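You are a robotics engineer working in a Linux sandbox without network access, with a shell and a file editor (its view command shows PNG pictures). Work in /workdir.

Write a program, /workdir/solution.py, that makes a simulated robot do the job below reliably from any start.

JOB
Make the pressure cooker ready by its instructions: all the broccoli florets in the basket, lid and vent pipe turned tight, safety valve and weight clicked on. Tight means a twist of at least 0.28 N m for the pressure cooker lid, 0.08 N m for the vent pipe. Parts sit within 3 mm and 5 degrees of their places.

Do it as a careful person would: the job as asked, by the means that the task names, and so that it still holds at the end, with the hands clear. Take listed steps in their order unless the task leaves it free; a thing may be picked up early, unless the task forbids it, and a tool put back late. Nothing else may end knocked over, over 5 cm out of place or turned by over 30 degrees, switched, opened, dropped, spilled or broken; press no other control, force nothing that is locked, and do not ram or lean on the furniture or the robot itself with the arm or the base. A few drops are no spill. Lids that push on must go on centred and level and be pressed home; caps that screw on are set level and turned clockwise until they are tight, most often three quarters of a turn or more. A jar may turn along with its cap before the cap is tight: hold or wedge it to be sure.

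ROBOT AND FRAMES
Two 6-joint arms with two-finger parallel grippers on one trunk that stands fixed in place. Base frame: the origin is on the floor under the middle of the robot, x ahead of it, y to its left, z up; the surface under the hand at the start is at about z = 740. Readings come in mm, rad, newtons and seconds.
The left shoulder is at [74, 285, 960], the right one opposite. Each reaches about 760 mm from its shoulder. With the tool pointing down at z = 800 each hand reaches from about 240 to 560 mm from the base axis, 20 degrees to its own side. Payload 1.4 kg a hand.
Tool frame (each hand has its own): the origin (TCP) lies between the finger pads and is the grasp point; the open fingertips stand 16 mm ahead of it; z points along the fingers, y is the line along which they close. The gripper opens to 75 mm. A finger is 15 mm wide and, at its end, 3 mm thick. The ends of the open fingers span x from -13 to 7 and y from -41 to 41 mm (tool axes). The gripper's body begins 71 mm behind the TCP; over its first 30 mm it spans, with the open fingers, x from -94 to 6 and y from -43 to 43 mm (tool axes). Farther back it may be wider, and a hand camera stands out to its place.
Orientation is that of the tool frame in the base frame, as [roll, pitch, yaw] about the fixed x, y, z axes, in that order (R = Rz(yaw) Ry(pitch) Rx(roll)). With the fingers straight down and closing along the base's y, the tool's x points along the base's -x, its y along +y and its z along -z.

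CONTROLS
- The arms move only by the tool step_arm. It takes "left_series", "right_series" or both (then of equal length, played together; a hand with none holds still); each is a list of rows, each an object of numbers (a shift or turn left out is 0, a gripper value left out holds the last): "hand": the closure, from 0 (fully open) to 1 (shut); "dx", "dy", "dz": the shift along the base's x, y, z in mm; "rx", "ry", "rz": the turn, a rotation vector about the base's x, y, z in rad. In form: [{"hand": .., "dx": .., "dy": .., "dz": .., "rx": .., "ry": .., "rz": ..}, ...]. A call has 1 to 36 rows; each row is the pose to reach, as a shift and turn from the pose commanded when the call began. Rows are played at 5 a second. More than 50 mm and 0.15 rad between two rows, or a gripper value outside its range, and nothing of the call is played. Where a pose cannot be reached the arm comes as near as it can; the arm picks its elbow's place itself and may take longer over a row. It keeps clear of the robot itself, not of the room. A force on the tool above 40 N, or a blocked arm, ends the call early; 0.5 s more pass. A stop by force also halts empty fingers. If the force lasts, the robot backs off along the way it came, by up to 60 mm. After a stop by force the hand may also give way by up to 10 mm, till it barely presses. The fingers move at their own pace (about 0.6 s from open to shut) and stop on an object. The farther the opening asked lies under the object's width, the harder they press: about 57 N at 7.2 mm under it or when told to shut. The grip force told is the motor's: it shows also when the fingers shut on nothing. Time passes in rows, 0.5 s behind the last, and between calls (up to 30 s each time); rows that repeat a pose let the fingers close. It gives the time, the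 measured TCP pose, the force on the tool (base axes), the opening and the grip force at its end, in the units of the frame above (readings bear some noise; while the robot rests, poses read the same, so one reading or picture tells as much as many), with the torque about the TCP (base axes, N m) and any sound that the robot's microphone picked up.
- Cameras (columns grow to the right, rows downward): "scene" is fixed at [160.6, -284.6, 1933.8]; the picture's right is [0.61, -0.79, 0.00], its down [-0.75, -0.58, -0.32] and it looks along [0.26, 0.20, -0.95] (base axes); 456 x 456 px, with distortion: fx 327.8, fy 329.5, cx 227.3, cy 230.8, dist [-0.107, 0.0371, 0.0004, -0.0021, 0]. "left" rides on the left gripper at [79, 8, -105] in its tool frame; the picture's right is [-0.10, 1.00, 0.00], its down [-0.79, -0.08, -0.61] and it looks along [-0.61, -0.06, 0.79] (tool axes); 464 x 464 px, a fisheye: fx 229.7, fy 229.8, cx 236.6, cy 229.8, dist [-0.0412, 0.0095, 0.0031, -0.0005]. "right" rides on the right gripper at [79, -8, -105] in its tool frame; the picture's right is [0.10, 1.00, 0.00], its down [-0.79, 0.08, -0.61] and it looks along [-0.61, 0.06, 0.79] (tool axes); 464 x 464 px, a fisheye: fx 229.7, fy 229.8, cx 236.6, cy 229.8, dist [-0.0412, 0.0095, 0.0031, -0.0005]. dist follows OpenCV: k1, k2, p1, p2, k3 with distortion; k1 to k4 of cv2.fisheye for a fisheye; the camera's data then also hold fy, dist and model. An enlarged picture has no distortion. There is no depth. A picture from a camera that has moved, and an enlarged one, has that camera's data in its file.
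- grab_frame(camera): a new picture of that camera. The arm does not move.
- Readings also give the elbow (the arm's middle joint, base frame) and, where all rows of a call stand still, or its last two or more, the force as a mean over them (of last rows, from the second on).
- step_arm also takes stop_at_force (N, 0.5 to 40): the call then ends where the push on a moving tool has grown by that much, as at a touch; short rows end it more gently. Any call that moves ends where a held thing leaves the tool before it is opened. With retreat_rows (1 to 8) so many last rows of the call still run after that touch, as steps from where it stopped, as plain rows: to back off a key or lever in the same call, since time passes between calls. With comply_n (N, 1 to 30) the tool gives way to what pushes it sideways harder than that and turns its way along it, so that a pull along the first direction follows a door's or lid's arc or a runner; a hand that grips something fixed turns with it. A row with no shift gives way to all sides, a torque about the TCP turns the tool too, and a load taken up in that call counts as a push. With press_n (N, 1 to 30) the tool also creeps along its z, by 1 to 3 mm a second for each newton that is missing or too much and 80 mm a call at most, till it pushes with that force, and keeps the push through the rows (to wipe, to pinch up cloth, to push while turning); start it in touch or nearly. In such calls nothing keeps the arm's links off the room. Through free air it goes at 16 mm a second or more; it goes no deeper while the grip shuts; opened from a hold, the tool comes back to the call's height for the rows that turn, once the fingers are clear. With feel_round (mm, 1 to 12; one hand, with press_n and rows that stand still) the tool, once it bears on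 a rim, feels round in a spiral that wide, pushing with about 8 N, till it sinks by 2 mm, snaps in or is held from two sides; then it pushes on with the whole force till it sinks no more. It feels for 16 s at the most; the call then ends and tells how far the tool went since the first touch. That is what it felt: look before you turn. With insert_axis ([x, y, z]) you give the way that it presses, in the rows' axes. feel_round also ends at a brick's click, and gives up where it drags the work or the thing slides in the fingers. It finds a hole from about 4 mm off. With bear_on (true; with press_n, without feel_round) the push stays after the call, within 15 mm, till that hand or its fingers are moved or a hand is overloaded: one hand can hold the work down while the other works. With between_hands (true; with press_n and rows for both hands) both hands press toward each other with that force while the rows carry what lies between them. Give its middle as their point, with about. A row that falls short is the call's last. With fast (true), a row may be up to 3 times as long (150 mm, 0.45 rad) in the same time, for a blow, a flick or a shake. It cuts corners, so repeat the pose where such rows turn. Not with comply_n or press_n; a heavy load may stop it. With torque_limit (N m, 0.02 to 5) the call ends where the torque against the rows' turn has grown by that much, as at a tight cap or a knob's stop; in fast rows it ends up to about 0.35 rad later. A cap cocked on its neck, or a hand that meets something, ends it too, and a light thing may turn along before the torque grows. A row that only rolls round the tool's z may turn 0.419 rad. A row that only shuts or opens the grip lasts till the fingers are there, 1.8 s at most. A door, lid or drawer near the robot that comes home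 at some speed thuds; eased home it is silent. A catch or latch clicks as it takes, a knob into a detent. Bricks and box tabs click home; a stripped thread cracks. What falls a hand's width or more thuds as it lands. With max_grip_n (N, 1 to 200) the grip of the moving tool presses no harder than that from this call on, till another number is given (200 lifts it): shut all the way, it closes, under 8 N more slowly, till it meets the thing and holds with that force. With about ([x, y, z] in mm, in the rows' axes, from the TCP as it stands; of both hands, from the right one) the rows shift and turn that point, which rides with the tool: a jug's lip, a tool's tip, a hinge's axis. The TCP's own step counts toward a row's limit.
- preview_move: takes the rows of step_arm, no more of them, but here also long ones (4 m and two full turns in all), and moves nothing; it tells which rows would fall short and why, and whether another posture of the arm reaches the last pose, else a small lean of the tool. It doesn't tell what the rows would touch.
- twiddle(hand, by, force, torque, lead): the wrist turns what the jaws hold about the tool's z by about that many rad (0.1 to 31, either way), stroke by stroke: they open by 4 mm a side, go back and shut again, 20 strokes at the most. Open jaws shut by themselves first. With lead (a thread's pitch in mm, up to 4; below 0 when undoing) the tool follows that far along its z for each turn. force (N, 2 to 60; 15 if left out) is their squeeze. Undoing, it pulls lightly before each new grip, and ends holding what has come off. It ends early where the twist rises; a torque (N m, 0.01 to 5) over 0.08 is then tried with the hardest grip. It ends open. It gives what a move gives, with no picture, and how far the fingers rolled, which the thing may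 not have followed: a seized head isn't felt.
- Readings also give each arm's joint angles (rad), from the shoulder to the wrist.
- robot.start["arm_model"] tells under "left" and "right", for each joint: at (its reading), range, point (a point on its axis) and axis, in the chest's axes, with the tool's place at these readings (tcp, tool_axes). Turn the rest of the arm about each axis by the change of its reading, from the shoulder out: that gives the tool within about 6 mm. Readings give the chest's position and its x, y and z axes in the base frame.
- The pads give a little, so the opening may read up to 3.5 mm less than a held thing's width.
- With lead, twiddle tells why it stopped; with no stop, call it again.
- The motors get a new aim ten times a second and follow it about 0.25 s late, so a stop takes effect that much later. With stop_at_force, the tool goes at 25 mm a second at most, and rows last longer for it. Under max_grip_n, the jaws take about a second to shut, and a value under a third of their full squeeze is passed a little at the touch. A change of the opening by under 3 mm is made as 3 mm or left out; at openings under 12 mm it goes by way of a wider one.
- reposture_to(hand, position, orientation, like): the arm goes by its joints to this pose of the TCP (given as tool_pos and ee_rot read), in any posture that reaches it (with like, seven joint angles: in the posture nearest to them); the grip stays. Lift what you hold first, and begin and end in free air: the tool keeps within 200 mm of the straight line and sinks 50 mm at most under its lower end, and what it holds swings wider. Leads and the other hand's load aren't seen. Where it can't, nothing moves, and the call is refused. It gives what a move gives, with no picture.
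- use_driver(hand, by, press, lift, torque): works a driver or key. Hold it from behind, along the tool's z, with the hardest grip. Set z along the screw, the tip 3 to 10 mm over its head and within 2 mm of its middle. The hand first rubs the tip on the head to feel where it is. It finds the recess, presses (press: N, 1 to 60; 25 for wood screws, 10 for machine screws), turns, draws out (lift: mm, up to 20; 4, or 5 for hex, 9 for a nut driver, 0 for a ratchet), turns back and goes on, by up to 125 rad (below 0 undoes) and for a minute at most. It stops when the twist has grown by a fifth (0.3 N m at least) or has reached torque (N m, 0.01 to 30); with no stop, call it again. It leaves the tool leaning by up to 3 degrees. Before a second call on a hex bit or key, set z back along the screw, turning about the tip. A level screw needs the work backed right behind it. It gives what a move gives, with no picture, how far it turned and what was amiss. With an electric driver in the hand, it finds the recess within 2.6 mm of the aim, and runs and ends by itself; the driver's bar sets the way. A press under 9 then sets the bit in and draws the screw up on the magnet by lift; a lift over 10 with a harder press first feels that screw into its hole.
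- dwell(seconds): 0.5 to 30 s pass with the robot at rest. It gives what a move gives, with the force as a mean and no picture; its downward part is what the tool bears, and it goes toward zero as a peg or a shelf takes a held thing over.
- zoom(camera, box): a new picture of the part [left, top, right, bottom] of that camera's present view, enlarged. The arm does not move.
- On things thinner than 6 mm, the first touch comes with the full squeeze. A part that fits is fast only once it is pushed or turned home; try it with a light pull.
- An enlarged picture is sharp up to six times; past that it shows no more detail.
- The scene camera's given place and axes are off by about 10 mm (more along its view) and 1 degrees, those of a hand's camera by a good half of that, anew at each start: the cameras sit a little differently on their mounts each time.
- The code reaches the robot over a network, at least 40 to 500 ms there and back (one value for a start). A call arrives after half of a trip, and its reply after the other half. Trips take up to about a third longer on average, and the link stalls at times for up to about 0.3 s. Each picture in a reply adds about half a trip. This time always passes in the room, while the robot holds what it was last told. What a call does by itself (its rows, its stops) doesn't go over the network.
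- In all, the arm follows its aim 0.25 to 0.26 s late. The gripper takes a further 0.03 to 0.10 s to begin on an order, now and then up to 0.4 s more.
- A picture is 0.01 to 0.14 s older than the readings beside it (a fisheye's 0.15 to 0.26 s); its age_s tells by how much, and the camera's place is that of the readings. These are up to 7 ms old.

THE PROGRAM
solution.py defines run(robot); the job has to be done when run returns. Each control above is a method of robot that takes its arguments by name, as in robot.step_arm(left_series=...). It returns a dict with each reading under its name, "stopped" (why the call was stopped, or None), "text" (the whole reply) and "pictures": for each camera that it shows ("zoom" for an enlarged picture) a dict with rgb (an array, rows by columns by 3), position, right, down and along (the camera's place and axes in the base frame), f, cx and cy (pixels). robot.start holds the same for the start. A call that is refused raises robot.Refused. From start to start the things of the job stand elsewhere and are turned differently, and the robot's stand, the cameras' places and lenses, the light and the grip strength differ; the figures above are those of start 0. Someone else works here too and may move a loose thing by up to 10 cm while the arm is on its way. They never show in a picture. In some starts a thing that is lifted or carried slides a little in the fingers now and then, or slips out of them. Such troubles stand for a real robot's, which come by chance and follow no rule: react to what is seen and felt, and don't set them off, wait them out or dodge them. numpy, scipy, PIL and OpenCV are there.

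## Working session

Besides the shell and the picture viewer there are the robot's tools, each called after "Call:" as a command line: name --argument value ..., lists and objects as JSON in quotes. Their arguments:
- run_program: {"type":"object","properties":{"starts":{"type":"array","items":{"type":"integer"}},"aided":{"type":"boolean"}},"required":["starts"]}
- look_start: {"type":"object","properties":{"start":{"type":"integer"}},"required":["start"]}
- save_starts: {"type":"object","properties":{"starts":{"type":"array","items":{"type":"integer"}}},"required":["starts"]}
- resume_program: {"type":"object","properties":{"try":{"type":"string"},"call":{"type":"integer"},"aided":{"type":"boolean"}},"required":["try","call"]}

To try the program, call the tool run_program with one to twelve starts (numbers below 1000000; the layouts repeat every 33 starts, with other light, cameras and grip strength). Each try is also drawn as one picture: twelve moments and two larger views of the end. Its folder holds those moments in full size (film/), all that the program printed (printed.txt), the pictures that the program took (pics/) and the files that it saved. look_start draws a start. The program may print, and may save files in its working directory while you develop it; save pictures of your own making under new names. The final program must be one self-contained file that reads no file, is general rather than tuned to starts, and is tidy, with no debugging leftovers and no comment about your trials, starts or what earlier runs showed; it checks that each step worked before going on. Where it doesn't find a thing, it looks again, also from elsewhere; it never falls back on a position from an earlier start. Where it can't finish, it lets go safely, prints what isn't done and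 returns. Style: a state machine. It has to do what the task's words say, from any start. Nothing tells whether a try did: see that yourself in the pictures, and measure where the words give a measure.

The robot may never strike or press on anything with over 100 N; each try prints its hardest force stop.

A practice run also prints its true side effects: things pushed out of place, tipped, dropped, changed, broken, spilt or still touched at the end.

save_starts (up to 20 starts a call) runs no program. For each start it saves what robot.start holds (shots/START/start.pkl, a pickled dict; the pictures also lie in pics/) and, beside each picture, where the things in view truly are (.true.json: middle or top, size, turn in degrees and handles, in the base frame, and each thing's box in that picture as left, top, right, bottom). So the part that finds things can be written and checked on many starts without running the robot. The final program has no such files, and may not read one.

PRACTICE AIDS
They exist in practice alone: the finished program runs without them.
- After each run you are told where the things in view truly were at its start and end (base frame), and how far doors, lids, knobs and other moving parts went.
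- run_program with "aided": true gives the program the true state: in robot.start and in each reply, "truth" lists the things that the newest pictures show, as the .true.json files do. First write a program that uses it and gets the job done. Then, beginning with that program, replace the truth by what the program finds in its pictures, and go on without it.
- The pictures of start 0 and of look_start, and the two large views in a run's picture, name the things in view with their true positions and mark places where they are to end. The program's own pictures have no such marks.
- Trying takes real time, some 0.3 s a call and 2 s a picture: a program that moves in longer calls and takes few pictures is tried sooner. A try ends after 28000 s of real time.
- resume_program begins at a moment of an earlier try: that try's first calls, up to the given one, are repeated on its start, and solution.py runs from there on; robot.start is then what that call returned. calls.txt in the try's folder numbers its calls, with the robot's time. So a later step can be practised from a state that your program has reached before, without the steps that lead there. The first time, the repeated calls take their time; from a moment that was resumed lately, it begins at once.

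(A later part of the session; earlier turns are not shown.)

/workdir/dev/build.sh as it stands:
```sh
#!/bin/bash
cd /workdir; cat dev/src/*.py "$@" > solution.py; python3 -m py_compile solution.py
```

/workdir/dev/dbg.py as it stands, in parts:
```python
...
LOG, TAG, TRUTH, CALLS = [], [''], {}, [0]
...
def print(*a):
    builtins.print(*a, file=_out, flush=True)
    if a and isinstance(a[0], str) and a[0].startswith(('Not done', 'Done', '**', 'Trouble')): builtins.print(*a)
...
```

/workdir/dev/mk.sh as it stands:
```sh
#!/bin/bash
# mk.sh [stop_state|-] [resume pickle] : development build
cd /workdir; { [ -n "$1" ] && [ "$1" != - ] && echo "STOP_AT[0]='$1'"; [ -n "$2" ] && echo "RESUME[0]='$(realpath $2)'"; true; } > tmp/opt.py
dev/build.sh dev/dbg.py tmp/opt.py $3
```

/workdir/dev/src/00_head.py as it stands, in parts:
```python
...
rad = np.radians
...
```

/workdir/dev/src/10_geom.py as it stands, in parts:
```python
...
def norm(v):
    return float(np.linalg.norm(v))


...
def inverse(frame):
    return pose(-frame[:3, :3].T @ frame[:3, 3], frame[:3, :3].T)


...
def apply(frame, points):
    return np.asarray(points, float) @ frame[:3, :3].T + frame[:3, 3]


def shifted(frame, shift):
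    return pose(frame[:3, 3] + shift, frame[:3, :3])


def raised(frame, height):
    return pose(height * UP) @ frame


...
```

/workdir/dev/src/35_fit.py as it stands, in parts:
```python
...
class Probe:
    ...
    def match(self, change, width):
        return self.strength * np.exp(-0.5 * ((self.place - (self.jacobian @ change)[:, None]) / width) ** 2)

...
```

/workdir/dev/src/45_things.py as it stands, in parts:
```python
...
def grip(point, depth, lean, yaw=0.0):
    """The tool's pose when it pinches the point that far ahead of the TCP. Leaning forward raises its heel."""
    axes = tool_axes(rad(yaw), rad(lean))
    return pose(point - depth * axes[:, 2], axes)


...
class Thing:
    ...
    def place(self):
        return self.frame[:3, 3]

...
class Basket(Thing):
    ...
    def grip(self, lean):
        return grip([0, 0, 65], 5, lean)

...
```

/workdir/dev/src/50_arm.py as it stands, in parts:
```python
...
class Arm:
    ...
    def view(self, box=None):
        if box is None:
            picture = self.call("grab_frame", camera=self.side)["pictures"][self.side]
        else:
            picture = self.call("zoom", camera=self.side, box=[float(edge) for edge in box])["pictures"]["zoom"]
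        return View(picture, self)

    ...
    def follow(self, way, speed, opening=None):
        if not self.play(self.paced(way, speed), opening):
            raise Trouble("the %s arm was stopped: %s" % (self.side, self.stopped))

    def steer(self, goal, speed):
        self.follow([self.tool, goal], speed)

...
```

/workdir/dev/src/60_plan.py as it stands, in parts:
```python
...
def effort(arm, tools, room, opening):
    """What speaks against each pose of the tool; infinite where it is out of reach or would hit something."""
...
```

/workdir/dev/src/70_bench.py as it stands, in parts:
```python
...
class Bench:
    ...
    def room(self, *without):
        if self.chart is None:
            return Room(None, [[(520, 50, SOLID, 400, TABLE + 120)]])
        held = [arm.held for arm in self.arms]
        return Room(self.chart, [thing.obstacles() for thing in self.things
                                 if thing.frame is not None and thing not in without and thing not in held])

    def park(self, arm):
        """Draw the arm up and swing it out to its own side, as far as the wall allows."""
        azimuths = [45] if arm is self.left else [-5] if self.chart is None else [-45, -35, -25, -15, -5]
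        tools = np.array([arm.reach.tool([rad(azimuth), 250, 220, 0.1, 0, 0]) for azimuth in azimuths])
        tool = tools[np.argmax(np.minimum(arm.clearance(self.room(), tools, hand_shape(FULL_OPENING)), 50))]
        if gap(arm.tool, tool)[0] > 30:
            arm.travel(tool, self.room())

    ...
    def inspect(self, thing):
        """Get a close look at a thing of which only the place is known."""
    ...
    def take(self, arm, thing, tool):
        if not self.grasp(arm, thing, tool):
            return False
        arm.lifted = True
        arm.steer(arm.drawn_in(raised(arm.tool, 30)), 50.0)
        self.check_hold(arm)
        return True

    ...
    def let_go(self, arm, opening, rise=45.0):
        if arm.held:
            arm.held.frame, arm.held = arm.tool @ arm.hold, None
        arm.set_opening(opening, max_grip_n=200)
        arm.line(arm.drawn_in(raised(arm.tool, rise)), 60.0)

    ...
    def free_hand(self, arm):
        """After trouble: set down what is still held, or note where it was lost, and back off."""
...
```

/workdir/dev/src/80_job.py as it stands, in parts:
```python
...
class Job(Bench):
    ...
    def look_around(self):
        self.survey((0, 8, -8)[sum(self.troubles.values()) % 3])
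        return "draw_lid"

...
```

View /workdir/tmp/a.png

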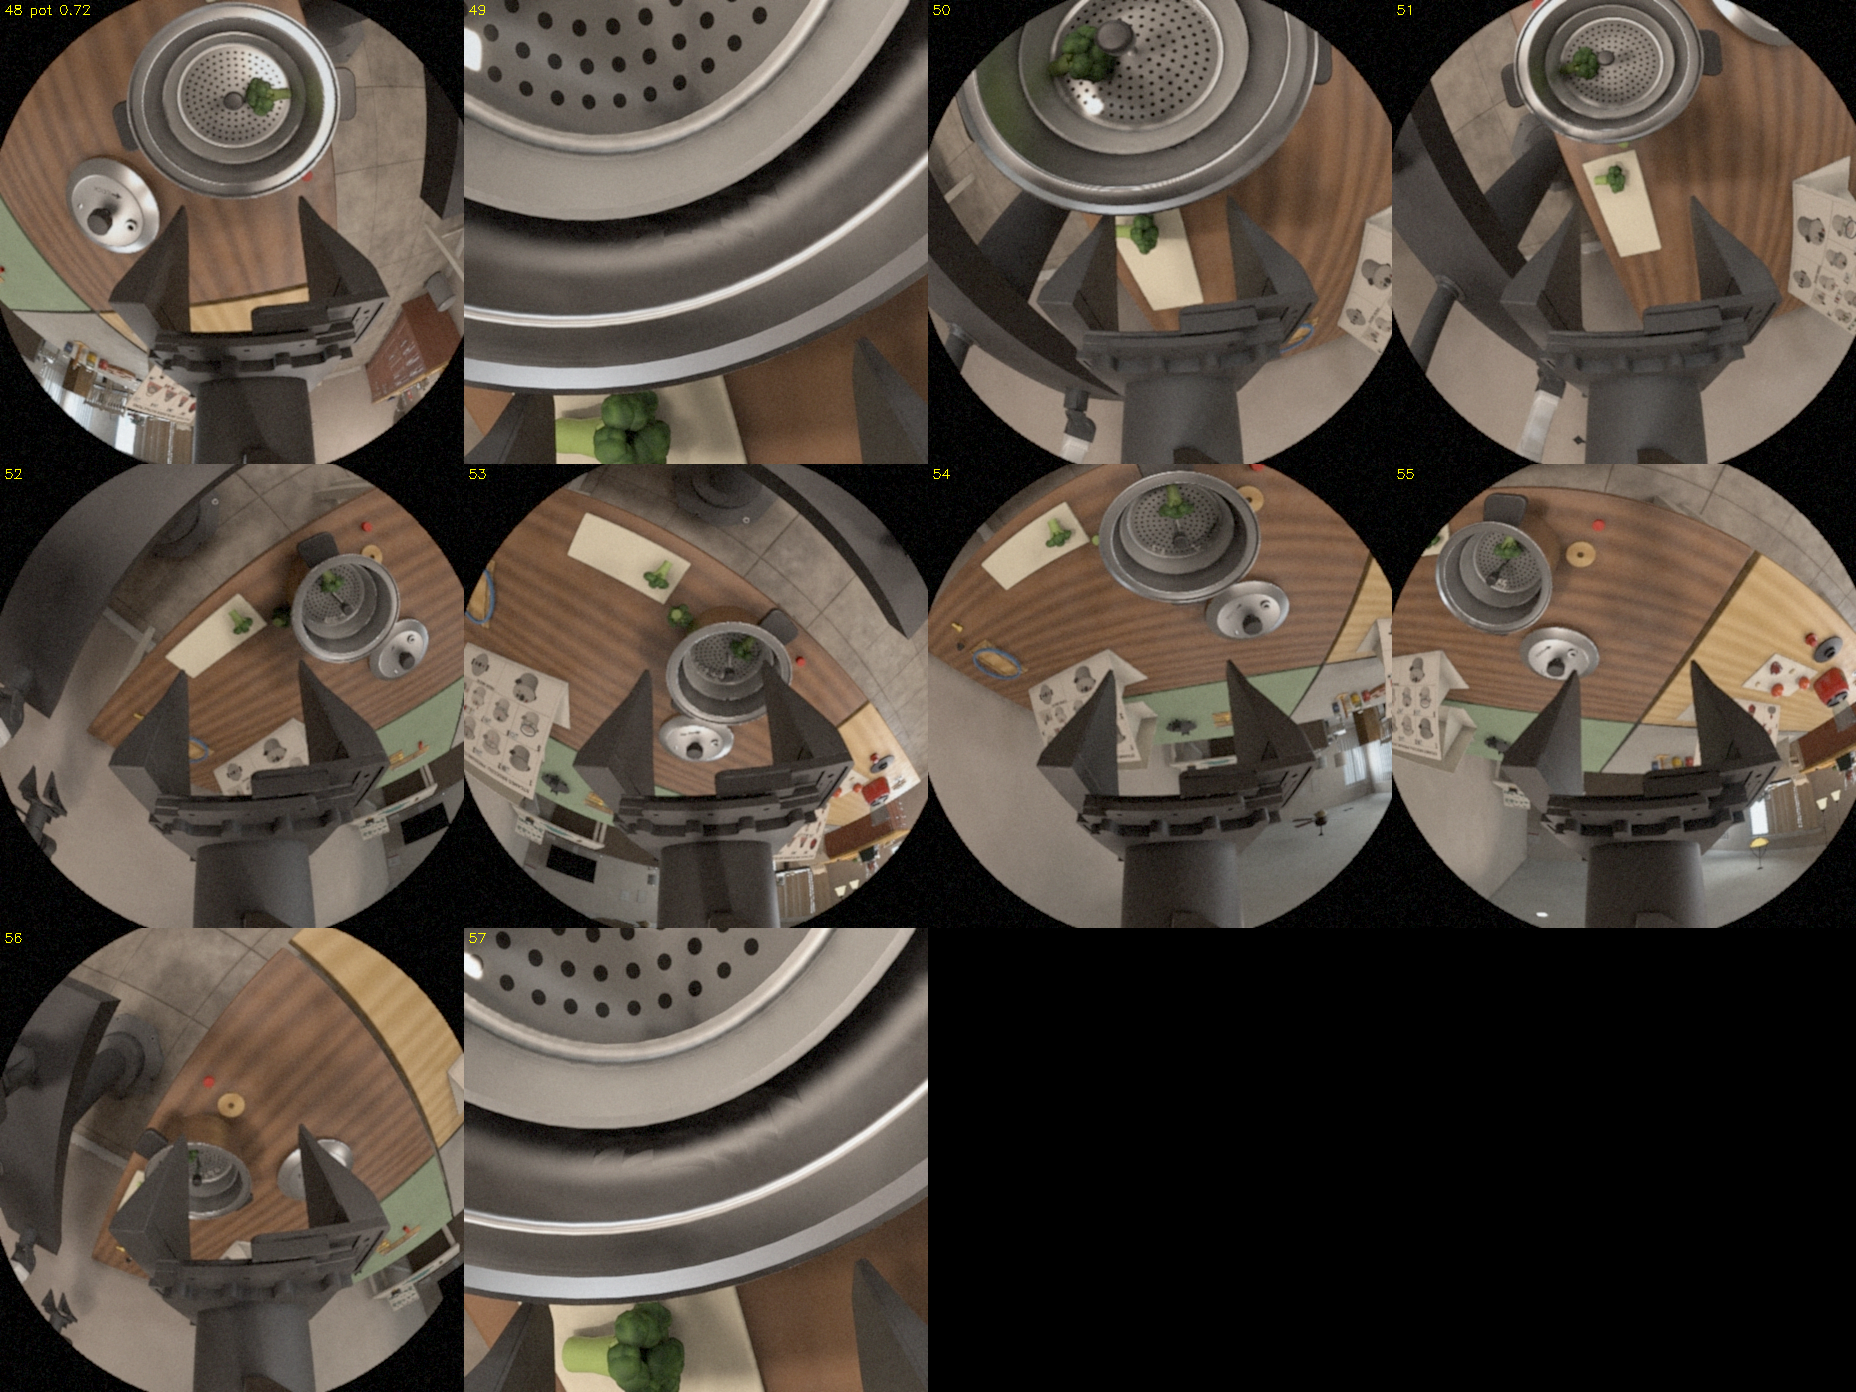

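```bash
cd /workdir && for s in 43 37; do echo ---- $s; grep -v '^   #' runs/027_start$s/debug.txt | cut -c1-110 | grep -v "miss\|lag\|twisted\|!! stopped\|greens\|seated\|^   lid" | grep -B4 -A7 "^Trouble" | sed 's/ force [0-9.]* moved.*//' ; done
```

```text
---- 43
== put_florets call 164 cpu 19
   plan floret: left cost 8.3 lean 0 roll 5 spot None
   shut 40.7
   ~~ ['heard: thud']
Trouble: the left arm was stopped: stopped in row 8 (left hand): the held thing left the tool; the commanded p
== recover call 177 cpu 19
   shut 0.0
== put_florets call 182 cpu 20
   plan floret: left cost 22.5 lean 0 roll 78 spot (array([400.,  87., 740.]), '')
   shut 40.7
   plan floret: left cost 6.5 lean 0 roll 47 spot None
   shut 41.0
Trouble: the left arm was stopped: stopped in row 8 (left hand): the held thing left the tool; the commanded p
== recover call 223 cpu 23
   shut 0.0
== put_florets call 230 cpu 23
== put_florets call 232 cpu 23
   plan floret: left cost 6.6 lean 0 roll 45 spot None
   shut 44.8
== put_florets call 259 cpu 23
---- 37
   shut 44.3
== put_florets call 166 cpu 18
   plan floret: left cost 7.1 lean 0 roll 6 spot None
   shut 31.9
Trouble: the left arm was stopped: stopped in row 3 (left hand): the held thing left the tool; the commanded p
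== recover call 176 cpu 19
   shut 29.2
== put_florets call 185 cpu 21
   plan floret: left cost 7.0 lean 0 roll 11 spot None
   shut 33.1
Trouble: the left arm was stopped: stopped in row 3 (left hand): the held thing left the tool; the commanded p
== recover call 195 cpu 21
   shut 29.9
== put_florets call 206 cpu 23
   plan floret: left cost 7.0 lean 0 roll 11 spot None
   shut 32.6
Trouble: the left arm was stopped: stopped in row 4 (left hand): the held thing left the tool; the commanded p
== recover call 215 cpu 24
   shut 10.3
== put_florets call 220 cpu 24
   plan floret: left cost 17.1 lean 12 roll -76 spot (array([328., 591., 740.]), '')
   shut 44.5
   plan floret: left cost 7.5 lean 12 roll 12 spot None
   shut 44.6
--
== put_florets call 288 cpu 28
== put_ring call 290 cpu 28
   plan ring: right cost 19.9 lean 0 roll 51 spot (array([517.,  24., 740.]), '')
   shut 6.1
Trouble: the right arm was stopped: stopped in row 5 (right hand): the held thing left the tool; the commanded
== recover call 304 cpu 28
   shut 0.0
== put_ring call 308 cpu 29
   plan ring: right cost 19.2 lean 8 roll -60 spot (array([517.,  24., 740.]), '')
   shut 7.4
   plan ring: left cost 7.2 lean 0 roll -49 spot None
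   shut 7.6
--
   shut 7.6
   again 32.70378019786664
   sits vent pipe [-0.9  0.2  0.8] 0.9950327384480561 0.62
== put_valve call 524 cpu 43
Trouble: the safety valve cannot be made out.
== recover call 584 cpu 46
== put_valve call 586 cpu 46
Trouble: the safety valve cannot be made out.
== recover call 646 cpu 49
== put_valve call 648 cpu 49
   plan safety valve: left cost 6.0 lean 0 roll 55 spot None
   shut 15.5
   on lid [-1.4 -1.2 -1.1] z 905.0 [349.3 259.5] F [-0.3  0.4  0.5] T [-20.  50. -10.] roll 31 open 16.4
   ~~ ['the left tool went since the first touch: [-0.3, 0.1, 0.2]']
   on lid [-1.2 -0.1 -6.8] z 900.1 [348.8 261. ] F [3.2 0.6 9. ] T [40.  0. 50.] roll 31 open 16.4
```

```bash
cd /workdir && cat > tmp/i1.py <<'EOF'
import glob,re
for r in sorted(glob.glob('runs/02[2467]_start*')):
    lines=[l for l in open(r+'/debug.txt') if not l.startswith('   #')]
    out=[];cur=None
    for l in lines:
        m=re.match(r'\s+plan (.*?): (\w+) cost ([\d.]+) lean (\d+) roll (-?\d+)',l)
        if m: cur=[m[1].split()[-1],m[3],m[5],None]; continue
        m=re.match(r'\s+shut ([\d.]+) force ([\d.]+)',l)
        if m and cur and cur[3] is None:
            cur[3]=m[1]; out.append('%s(c%s r%s w%s f%s)'%(*cur,m[2]) if cur[0]=='floret' else cur[0][:3])
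        if l.startswith('Trouble') and ('left the tool' in l or 'slipped' in l): out.append('**SLIP%s**'%(re.findall(r'row (\d+)',l) or [''])[0])
    print(r[5:],' '.join(out).replace('floret',''))
EOF
python3 tmp/i1.py
```

```text
022_start11 tri tri bas (c4.6 r27 w44.0 f7.7) (c8.6 r1 w41.2 f6.8) (c13.4 r22 w44.8 f7.1) rin rin lid lid **SLIP9** lid pip **SLIP5** pip pip val wei wei
022_start2 tri tri bas bas bas (c0.5 r16 w44.3 f4.4) (c7.3 r-7 w40.2 f7.1) (c21.1 r-28 w33.2 f6.1) (c8.1 r30 w42.9 f6.9) rin rin lid lid pip pip pip val wei wei
022_start33 tri val tri bas (c0.7 r61 w44.2 f6.4) (c9.1 r11 w39.8 f6.6) (c10.4 r-34 w40.7 f6.9) rin rin lid pip pip val wei wei
022_start8 tri tri tri bas (c6.3 r39 w44.2 f7.4) (c10.9 r-71 w41.2 f6.6) (c20.9 r58 w0.0 f31.5) (c21.0 r45 w0.0 f32.9) (c20.9 r56 w0.0 f38.4) (c20.9 r52 w0.0 f31.6)
024_start1 tri tri bas (c4.3 r97 w44.4 f4.5) (c10.7 r12 w40.6 f3.2) (c10.4 r25 w45.1 f6.4) rin rin lid lid
024_start3 tri tri bas (c4.5 r5 w44.5 f3.7) (c7.8 r-50 w41.3 f3.5) (c7.2 r29 w44.9 f4.6) rin rin lid lid pip pip val wei wei
024_start4 tri tri bas (c0.6 r-36 w44.5 f6.6) (c8.7 r5 w40.3 f5.1) (c17.1 r57 w41.3 f8.0) (c16.8 r31 w42.9 f7.3) (c16.9 r35 w42.2 f7.3) (c16.8 r32 w42.6 f7.0)
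024_start41 tri val tri bas (c4.4 r40 w44.5 f9.0) (c7.2 r-78 w41.5 f7.8) (c8.4 r30 w44.9 f6.7) rin rin lid pip pip pip val wei wei
024_start5 lid tri tri bas (c1.4 r85 w44.6 f4.0) (c6.9 r10 w40.5 f7.4) (c12.1 r23 w44.8 f6.6) rin rin lid pip **SLIP23** pip pip pip val wei wei
024_start6 tri val tri bas **SLIP5** bas (c0.9 r34 w44.5 f8.2) (c8.3 r15 w41.7 f3.5) (c18.6 r37 w45.2 f5.1) (c7.7 r18 w44.1 f4.6) rin **SLIP7** rin rin lid lid pip pip
026_start10 lid tri tri bas (c1.9 r35 w44.4 f6.7) (c9.0 r6 w30.5 f7.4) **SLIP9** (c6.6 r46 w44.6 f4.9) rin rin lid pip pip pip val val val val
026_start34 tri tri bas (c3.6 r98 w44.2 f6.0) (c9.1 r13 w42.8 f5.6) (c9.7 r26 w45.1 f4.6) rin rin lid **SLIP6** lid lid pip pip pip val wei wei
026_start7 tri tri bas (c0.6 r56 w43.5 f2.8) (c6.3 r-10 w41.1 f6.0) (c6.6 r27 w44.2 f6.2) rin rin lid lid lid lid lid
026_start9 
027_start37 tri tri bas (c0.4 r-39 w44.3 f6.9) (c7.1 r6 w31.9 f5.6) **SLIP3** (c7.0 r11 w33.1 f6.6) **SLIP3** (c7.0 r11 w32.6 f2.8) **SLIP4** (c17.1 r-76 w44.5 f8.2) (c7.5 r12 w44.6 f7.0) (c11.4 r-94 w41.9 f5.0) rin **SLIP5** rin rin lid lid pip pip val wei wei
027_start40 tri tri bas (c1.2 r54 w42.2 f7.9) (c6.5 r-10 w41.3 f5.5) (c7.2 r6 w44.8 f4.3) rin rin lid lid pip pip val wei wei **SLIP** wei
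027_start43 lid tri tri bas (c2.8 r39 w44.8 f6.1) (c8.3 r5 w40.7 f5.2) **SLIP8** (c22.5 r78 w40.7 f5.5) (c6.5 r47 w41.0 f7.0) **SLIP8** (c6.6 r45 w44.8 f6.0) rin rin lid pip pip pip val wei wei
027_start9 tri tri bas (c3.3 r40 w44.4 f9.1) (c7.0 r12 w41.0 f5.9) **SLIP19**
```

```bash
cd /workdir && cat > dev/e12.py <<'EOF'
def carry_out(job, state):
    job.look_around(); arm = job.left; TAG[0] = 'test'
    fl = sorted(job.florets, key=lambda f: f.place[1])
    def attempt(f, yaw, squeeze):
        try:
            job.inspect(f); f.squeeze = squeeze
            for _ in range(3):
                tool = f.frame @ grip([-9 * np.sin(rad(yaw)) ** 2, 0, 20], 7, 0, yaw)
                if effort(arm, tool[None], job.room(f), f.opening)[0] == np.inf: print('  skip', yaw); return
                if job.take(arm, f, tool): break
            home, level = f.frame @ np.eye(4), f.level
            def where(tag):
                arm.view(); t = min([t for t in LOG[-1]['truth'] if 'floret' in t['name']], key=lambda t: norm(arm.tool[:3, 3] - t['centre']))
                print('**' if tag == 'b' else '  ', tag, 'yaw', yaw, 'sq', squeeze, 'open %.1f f %.1f' % (arm.opening, arm.readings['left_gripper_force']), apply(inverse(arm.tool), t['centre']), t['yaw'], t['tilt'])
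            where('a'); a = arm.tool
            arm.follow([a, raised(a, 110), shifted(a, [0, 130, 110]), raised(a, 110), a], 120.0)
            where('b')
            arm.steer(raised(a, -30), 30.0); job.let_go(arm, f.release)
        except Trouble as t:
            print('** yaw', yaw, 'sq', squeeze, str(t)[-90:-40]); job.free_hand(arm)
    for yaw in (0, 20, -20, 40, -40): attempt(fl[1], yaw, 4.0)
    for yaw in (40, -40): attempt(fl[1], yaw, 10.0)
    attempt(fl[2], 0, 15.0); attempt(fl[0], 0, 55.0)
    job.park(arm)
EOF
dev/mk.sh - "" dev/e12.py
```

```text
(no output)
```

Call:
run_program --starts '[33,35]' --aided true

```text
start 33: the program ran to its end; ended at 360 s after 198 calls; force stops 0; side effects: none; picture: runs/028_start33/film.png
truly, at the start (base frame, mm): pressure cooker pot middle [632.0, 84.0, 797.0], turned -95.0 degrees; steamer trivet middle [430.0, 215.0, 752.0], turned -81.0 degrees; steamer basket middle [385.0, -190.0, 777.0], turned -90.0 degrees; broccoli floret middle [330.0, 85.0, 768.0], turned -90.0 degrees; broccoli floret middle [265.0, -39.0, 759.0], turned -173.0 degrees; broccoli floret middle [359.0, -73.0, 768.0], turned -64.0 degrees; sealing ring middle [502.0, -374.0, 759.0], turned -96.0 degrees; pressure cooker lid middle [571.0, 404.0, 769.0], turned -68.0 degrees; safety valve middle [292.0, 248.0, 750.0], turned 51.0 degrees; vent pipe middle [304.0, -307.0, 748.0], turned -84.0 degrees; pressure weight middle [401.0, -542.0, 756.0], turned -161.0 degrees; cream prep board middle [335.0, 10.0, 744.0], turned -90.0 degrees; long drying board middle [502.0, -374.0, 747.0], turned -96.0 degrees; valve holder middle [360.0, 360.0, 744.0], turned -90.0 degrees
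truly, at the end (base frame, mm): pressure cooker pot middle [632.0, 84.0, 797.0], turned -95.0 degrees; steamer trivet middle [430.0, 215.0, 752.0], turned -81.0 degrees; steamer basket middle [385.0, -190.0, 777.0], turned -90.0 degrees; broccoli floret middle [322.0, 80.0, 768.0], turned -99.0 degrees; broccoli floret middle [306.0, -1.0, 767.0], turned -91.0 degrees; broccoli floret middle [360.0, -80.0, 767.0], turned -67.0 degrees; sealing ring middle [502.0, -374.0, 759.0], turned -96.0 degrees; pressure cooker lid middle [571.0, 404.0, 769.0], turned -68.0 degrees; safety valve middle [292.0, 248.0, 750.0], turned 51.0 degrees; vent pipe middle [304.0, -307.0, 748.0], turned -84.0 degrees; pressure weight middle [401.0, -542.0, 756.0], turned -161.0 degrees; valve holder middle [360.0, 360.0, 744.0], turned -90.0 degrees; long drying board middle [502.0, -374.0, 747.0], turned -96.0 degrees
** b yaw 0 sq 4.0 open 41.8 f 7.1 [13.7 -6.5  9.4] -174.0 38
** yaw 0 sq 4.0 ow 8 (left hand): the held thing left the tool; th
** b yaw 20 sq 4.0 open 38.5 f 7.8 [14.2 -1.   5.7] -104.0 30
** b yaw -20 sq 4.0 open 41.8 f 6.9 [10.8 -8.8  5.2] -103.0 35
** b yaw 40 sq 4.0 open 37.4 f 3.1 [11.1  3.1  7.8] -96.0 48
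** b yaw -40 sq 4.0 open 39.6 f 7.0 [  4.9 -11.1   6.8] -95.0 48
** b yaw 40 sq 10.0 open 36.7 f 10.3 [10.4  3.3  7. ] -94.0 49
** b yaw -40 sq 10.0 open 38.5 f 9.5 [  4.9 -11.7   7.4] -91.0 48
** b yaw 0 sq 15.0 open 44.4 f 14.4 [15.3 -0.9  6.2] -99.0 0
** b yaw 0 sq 55.0 open 43.1 f 57.4 [15.4 -2.3  6.2] -65.0 0

start 35: the program ran to its end; ended at 294 s after 185 calls; force stops 0; side effects: none; picture: runs/028_start35/film.png
truly, at the start (base frame, mm): pressure cooker pot middle [629.0, 102.0, 797.0], turned -88.0 degrees; steamer trivet middle [443.0, 353.0, 752.0], turned -79.0 degrees; steamer basket middle [404.0, -78.0, 777.0], turned -93.0 degrees; broccoli floret middle [380.0, 235.0, 768.0], turned -90.0 degrees; broccoli floret middle [380.0, 160.0, 769.0], turned -90.0 degrees; broccoli floret middle [380.0, 85.0, 768.0], turned -90.0 degrees; sealing ring middle [628.0, -197.0, 759.0], turned -92.0 degrees; pressure cooker lid middle [745.0, 378.0, 769.0], turned -98.0 degrees; safety valve middle [362.0, 582.0, 750.0], turned -175.0 degrees; vent pipe middle [361.0, -196.0, 748.0], turned -21.0 degrees; pressure weight middle [447.0, -274.0, 756.0], turned 107.0 degrees; valve holder middle [410.0, 510.0, 744.0], turned -90.0 degrees; cream prep board middle [385.0, 160.0, 744.0], turned -90.0 degrees
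truly, at the end (base frame, mm): pressure cooker pot middle [629.0, 102.0, 797.0], turned -88.0 degrees; steamer trivet middle [443.0, 353.0, 752.0], turned -79.0 degrees; steamer basket middle [404.0, -78.0, 777.0], turned -93.0 degrees; broccoli floret middle [376.0, 232.0, 768.0], turned -93.0 degrees; broccoli floret middle [372.0, 172.0, 769.0], turned -98.0 degrees; broccoli floret middle [379.0, 87.0, 768.0], turned -89.0 degrees; sealing ring middle [628.0, -197.0, 759.0], turned -92.0 degrees; pressure cooker lid middle [745.0, 378.0, 769.0], turned -98.0 degrees; safety valve middle [362.0, 582.0, 750.0], turned -175.0 degrees; vent pipe middle [361.0, -196.0, 748.0], turned -21.0 degrees; pressure weight middle [447.0, -274.0, 756.0], turned 107.0 degrees; valve holder middle [410.0, 510.0, 744.0], turned -90.0 degrees; cream prep board middle [385.0, 160.0, 744.0], turned -90.0 degrees
** b yaw 0 sq 4.0 open 44.4 f 3.0 [ 9.7 -1.8  6.7] -90.0 0
** b yaw 20 sq 4.0 open 45.0 f 7.5 [8.2 1.3 5.5] -90.0 0
** b yaw -20 sq 4.0 open 40.8 f 4.2 [ 7.8 -5.6  4.6] -89.0 0
** b yaw 40 sq 4.0 open 42.3 f 6.6 [5.3 5.2 4.2] -90.0 0
** b yaw -40 sq 4.0 open 36.0 f 7.0 [ 5.2 -8.6 10.9] -96.0 7
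** b yaw 40 sq 10.0 open 40.2 f 11.2 [5.3 6.9 6. ] -97.0 0
** b yaw -40 sq 10.0 open 37.8 f 9.7 [ 3.9 -6.9  4.4] -99.0 2
** b yaw 0 sq 15.0 open 44.1 f 10.2 [ 8.5 -1.2  6.5] -93.0 0
** b yaw 0 sq 55.0 open 41.4 f 53.1 [13.1 -4.   7.6] -89.0 0
```

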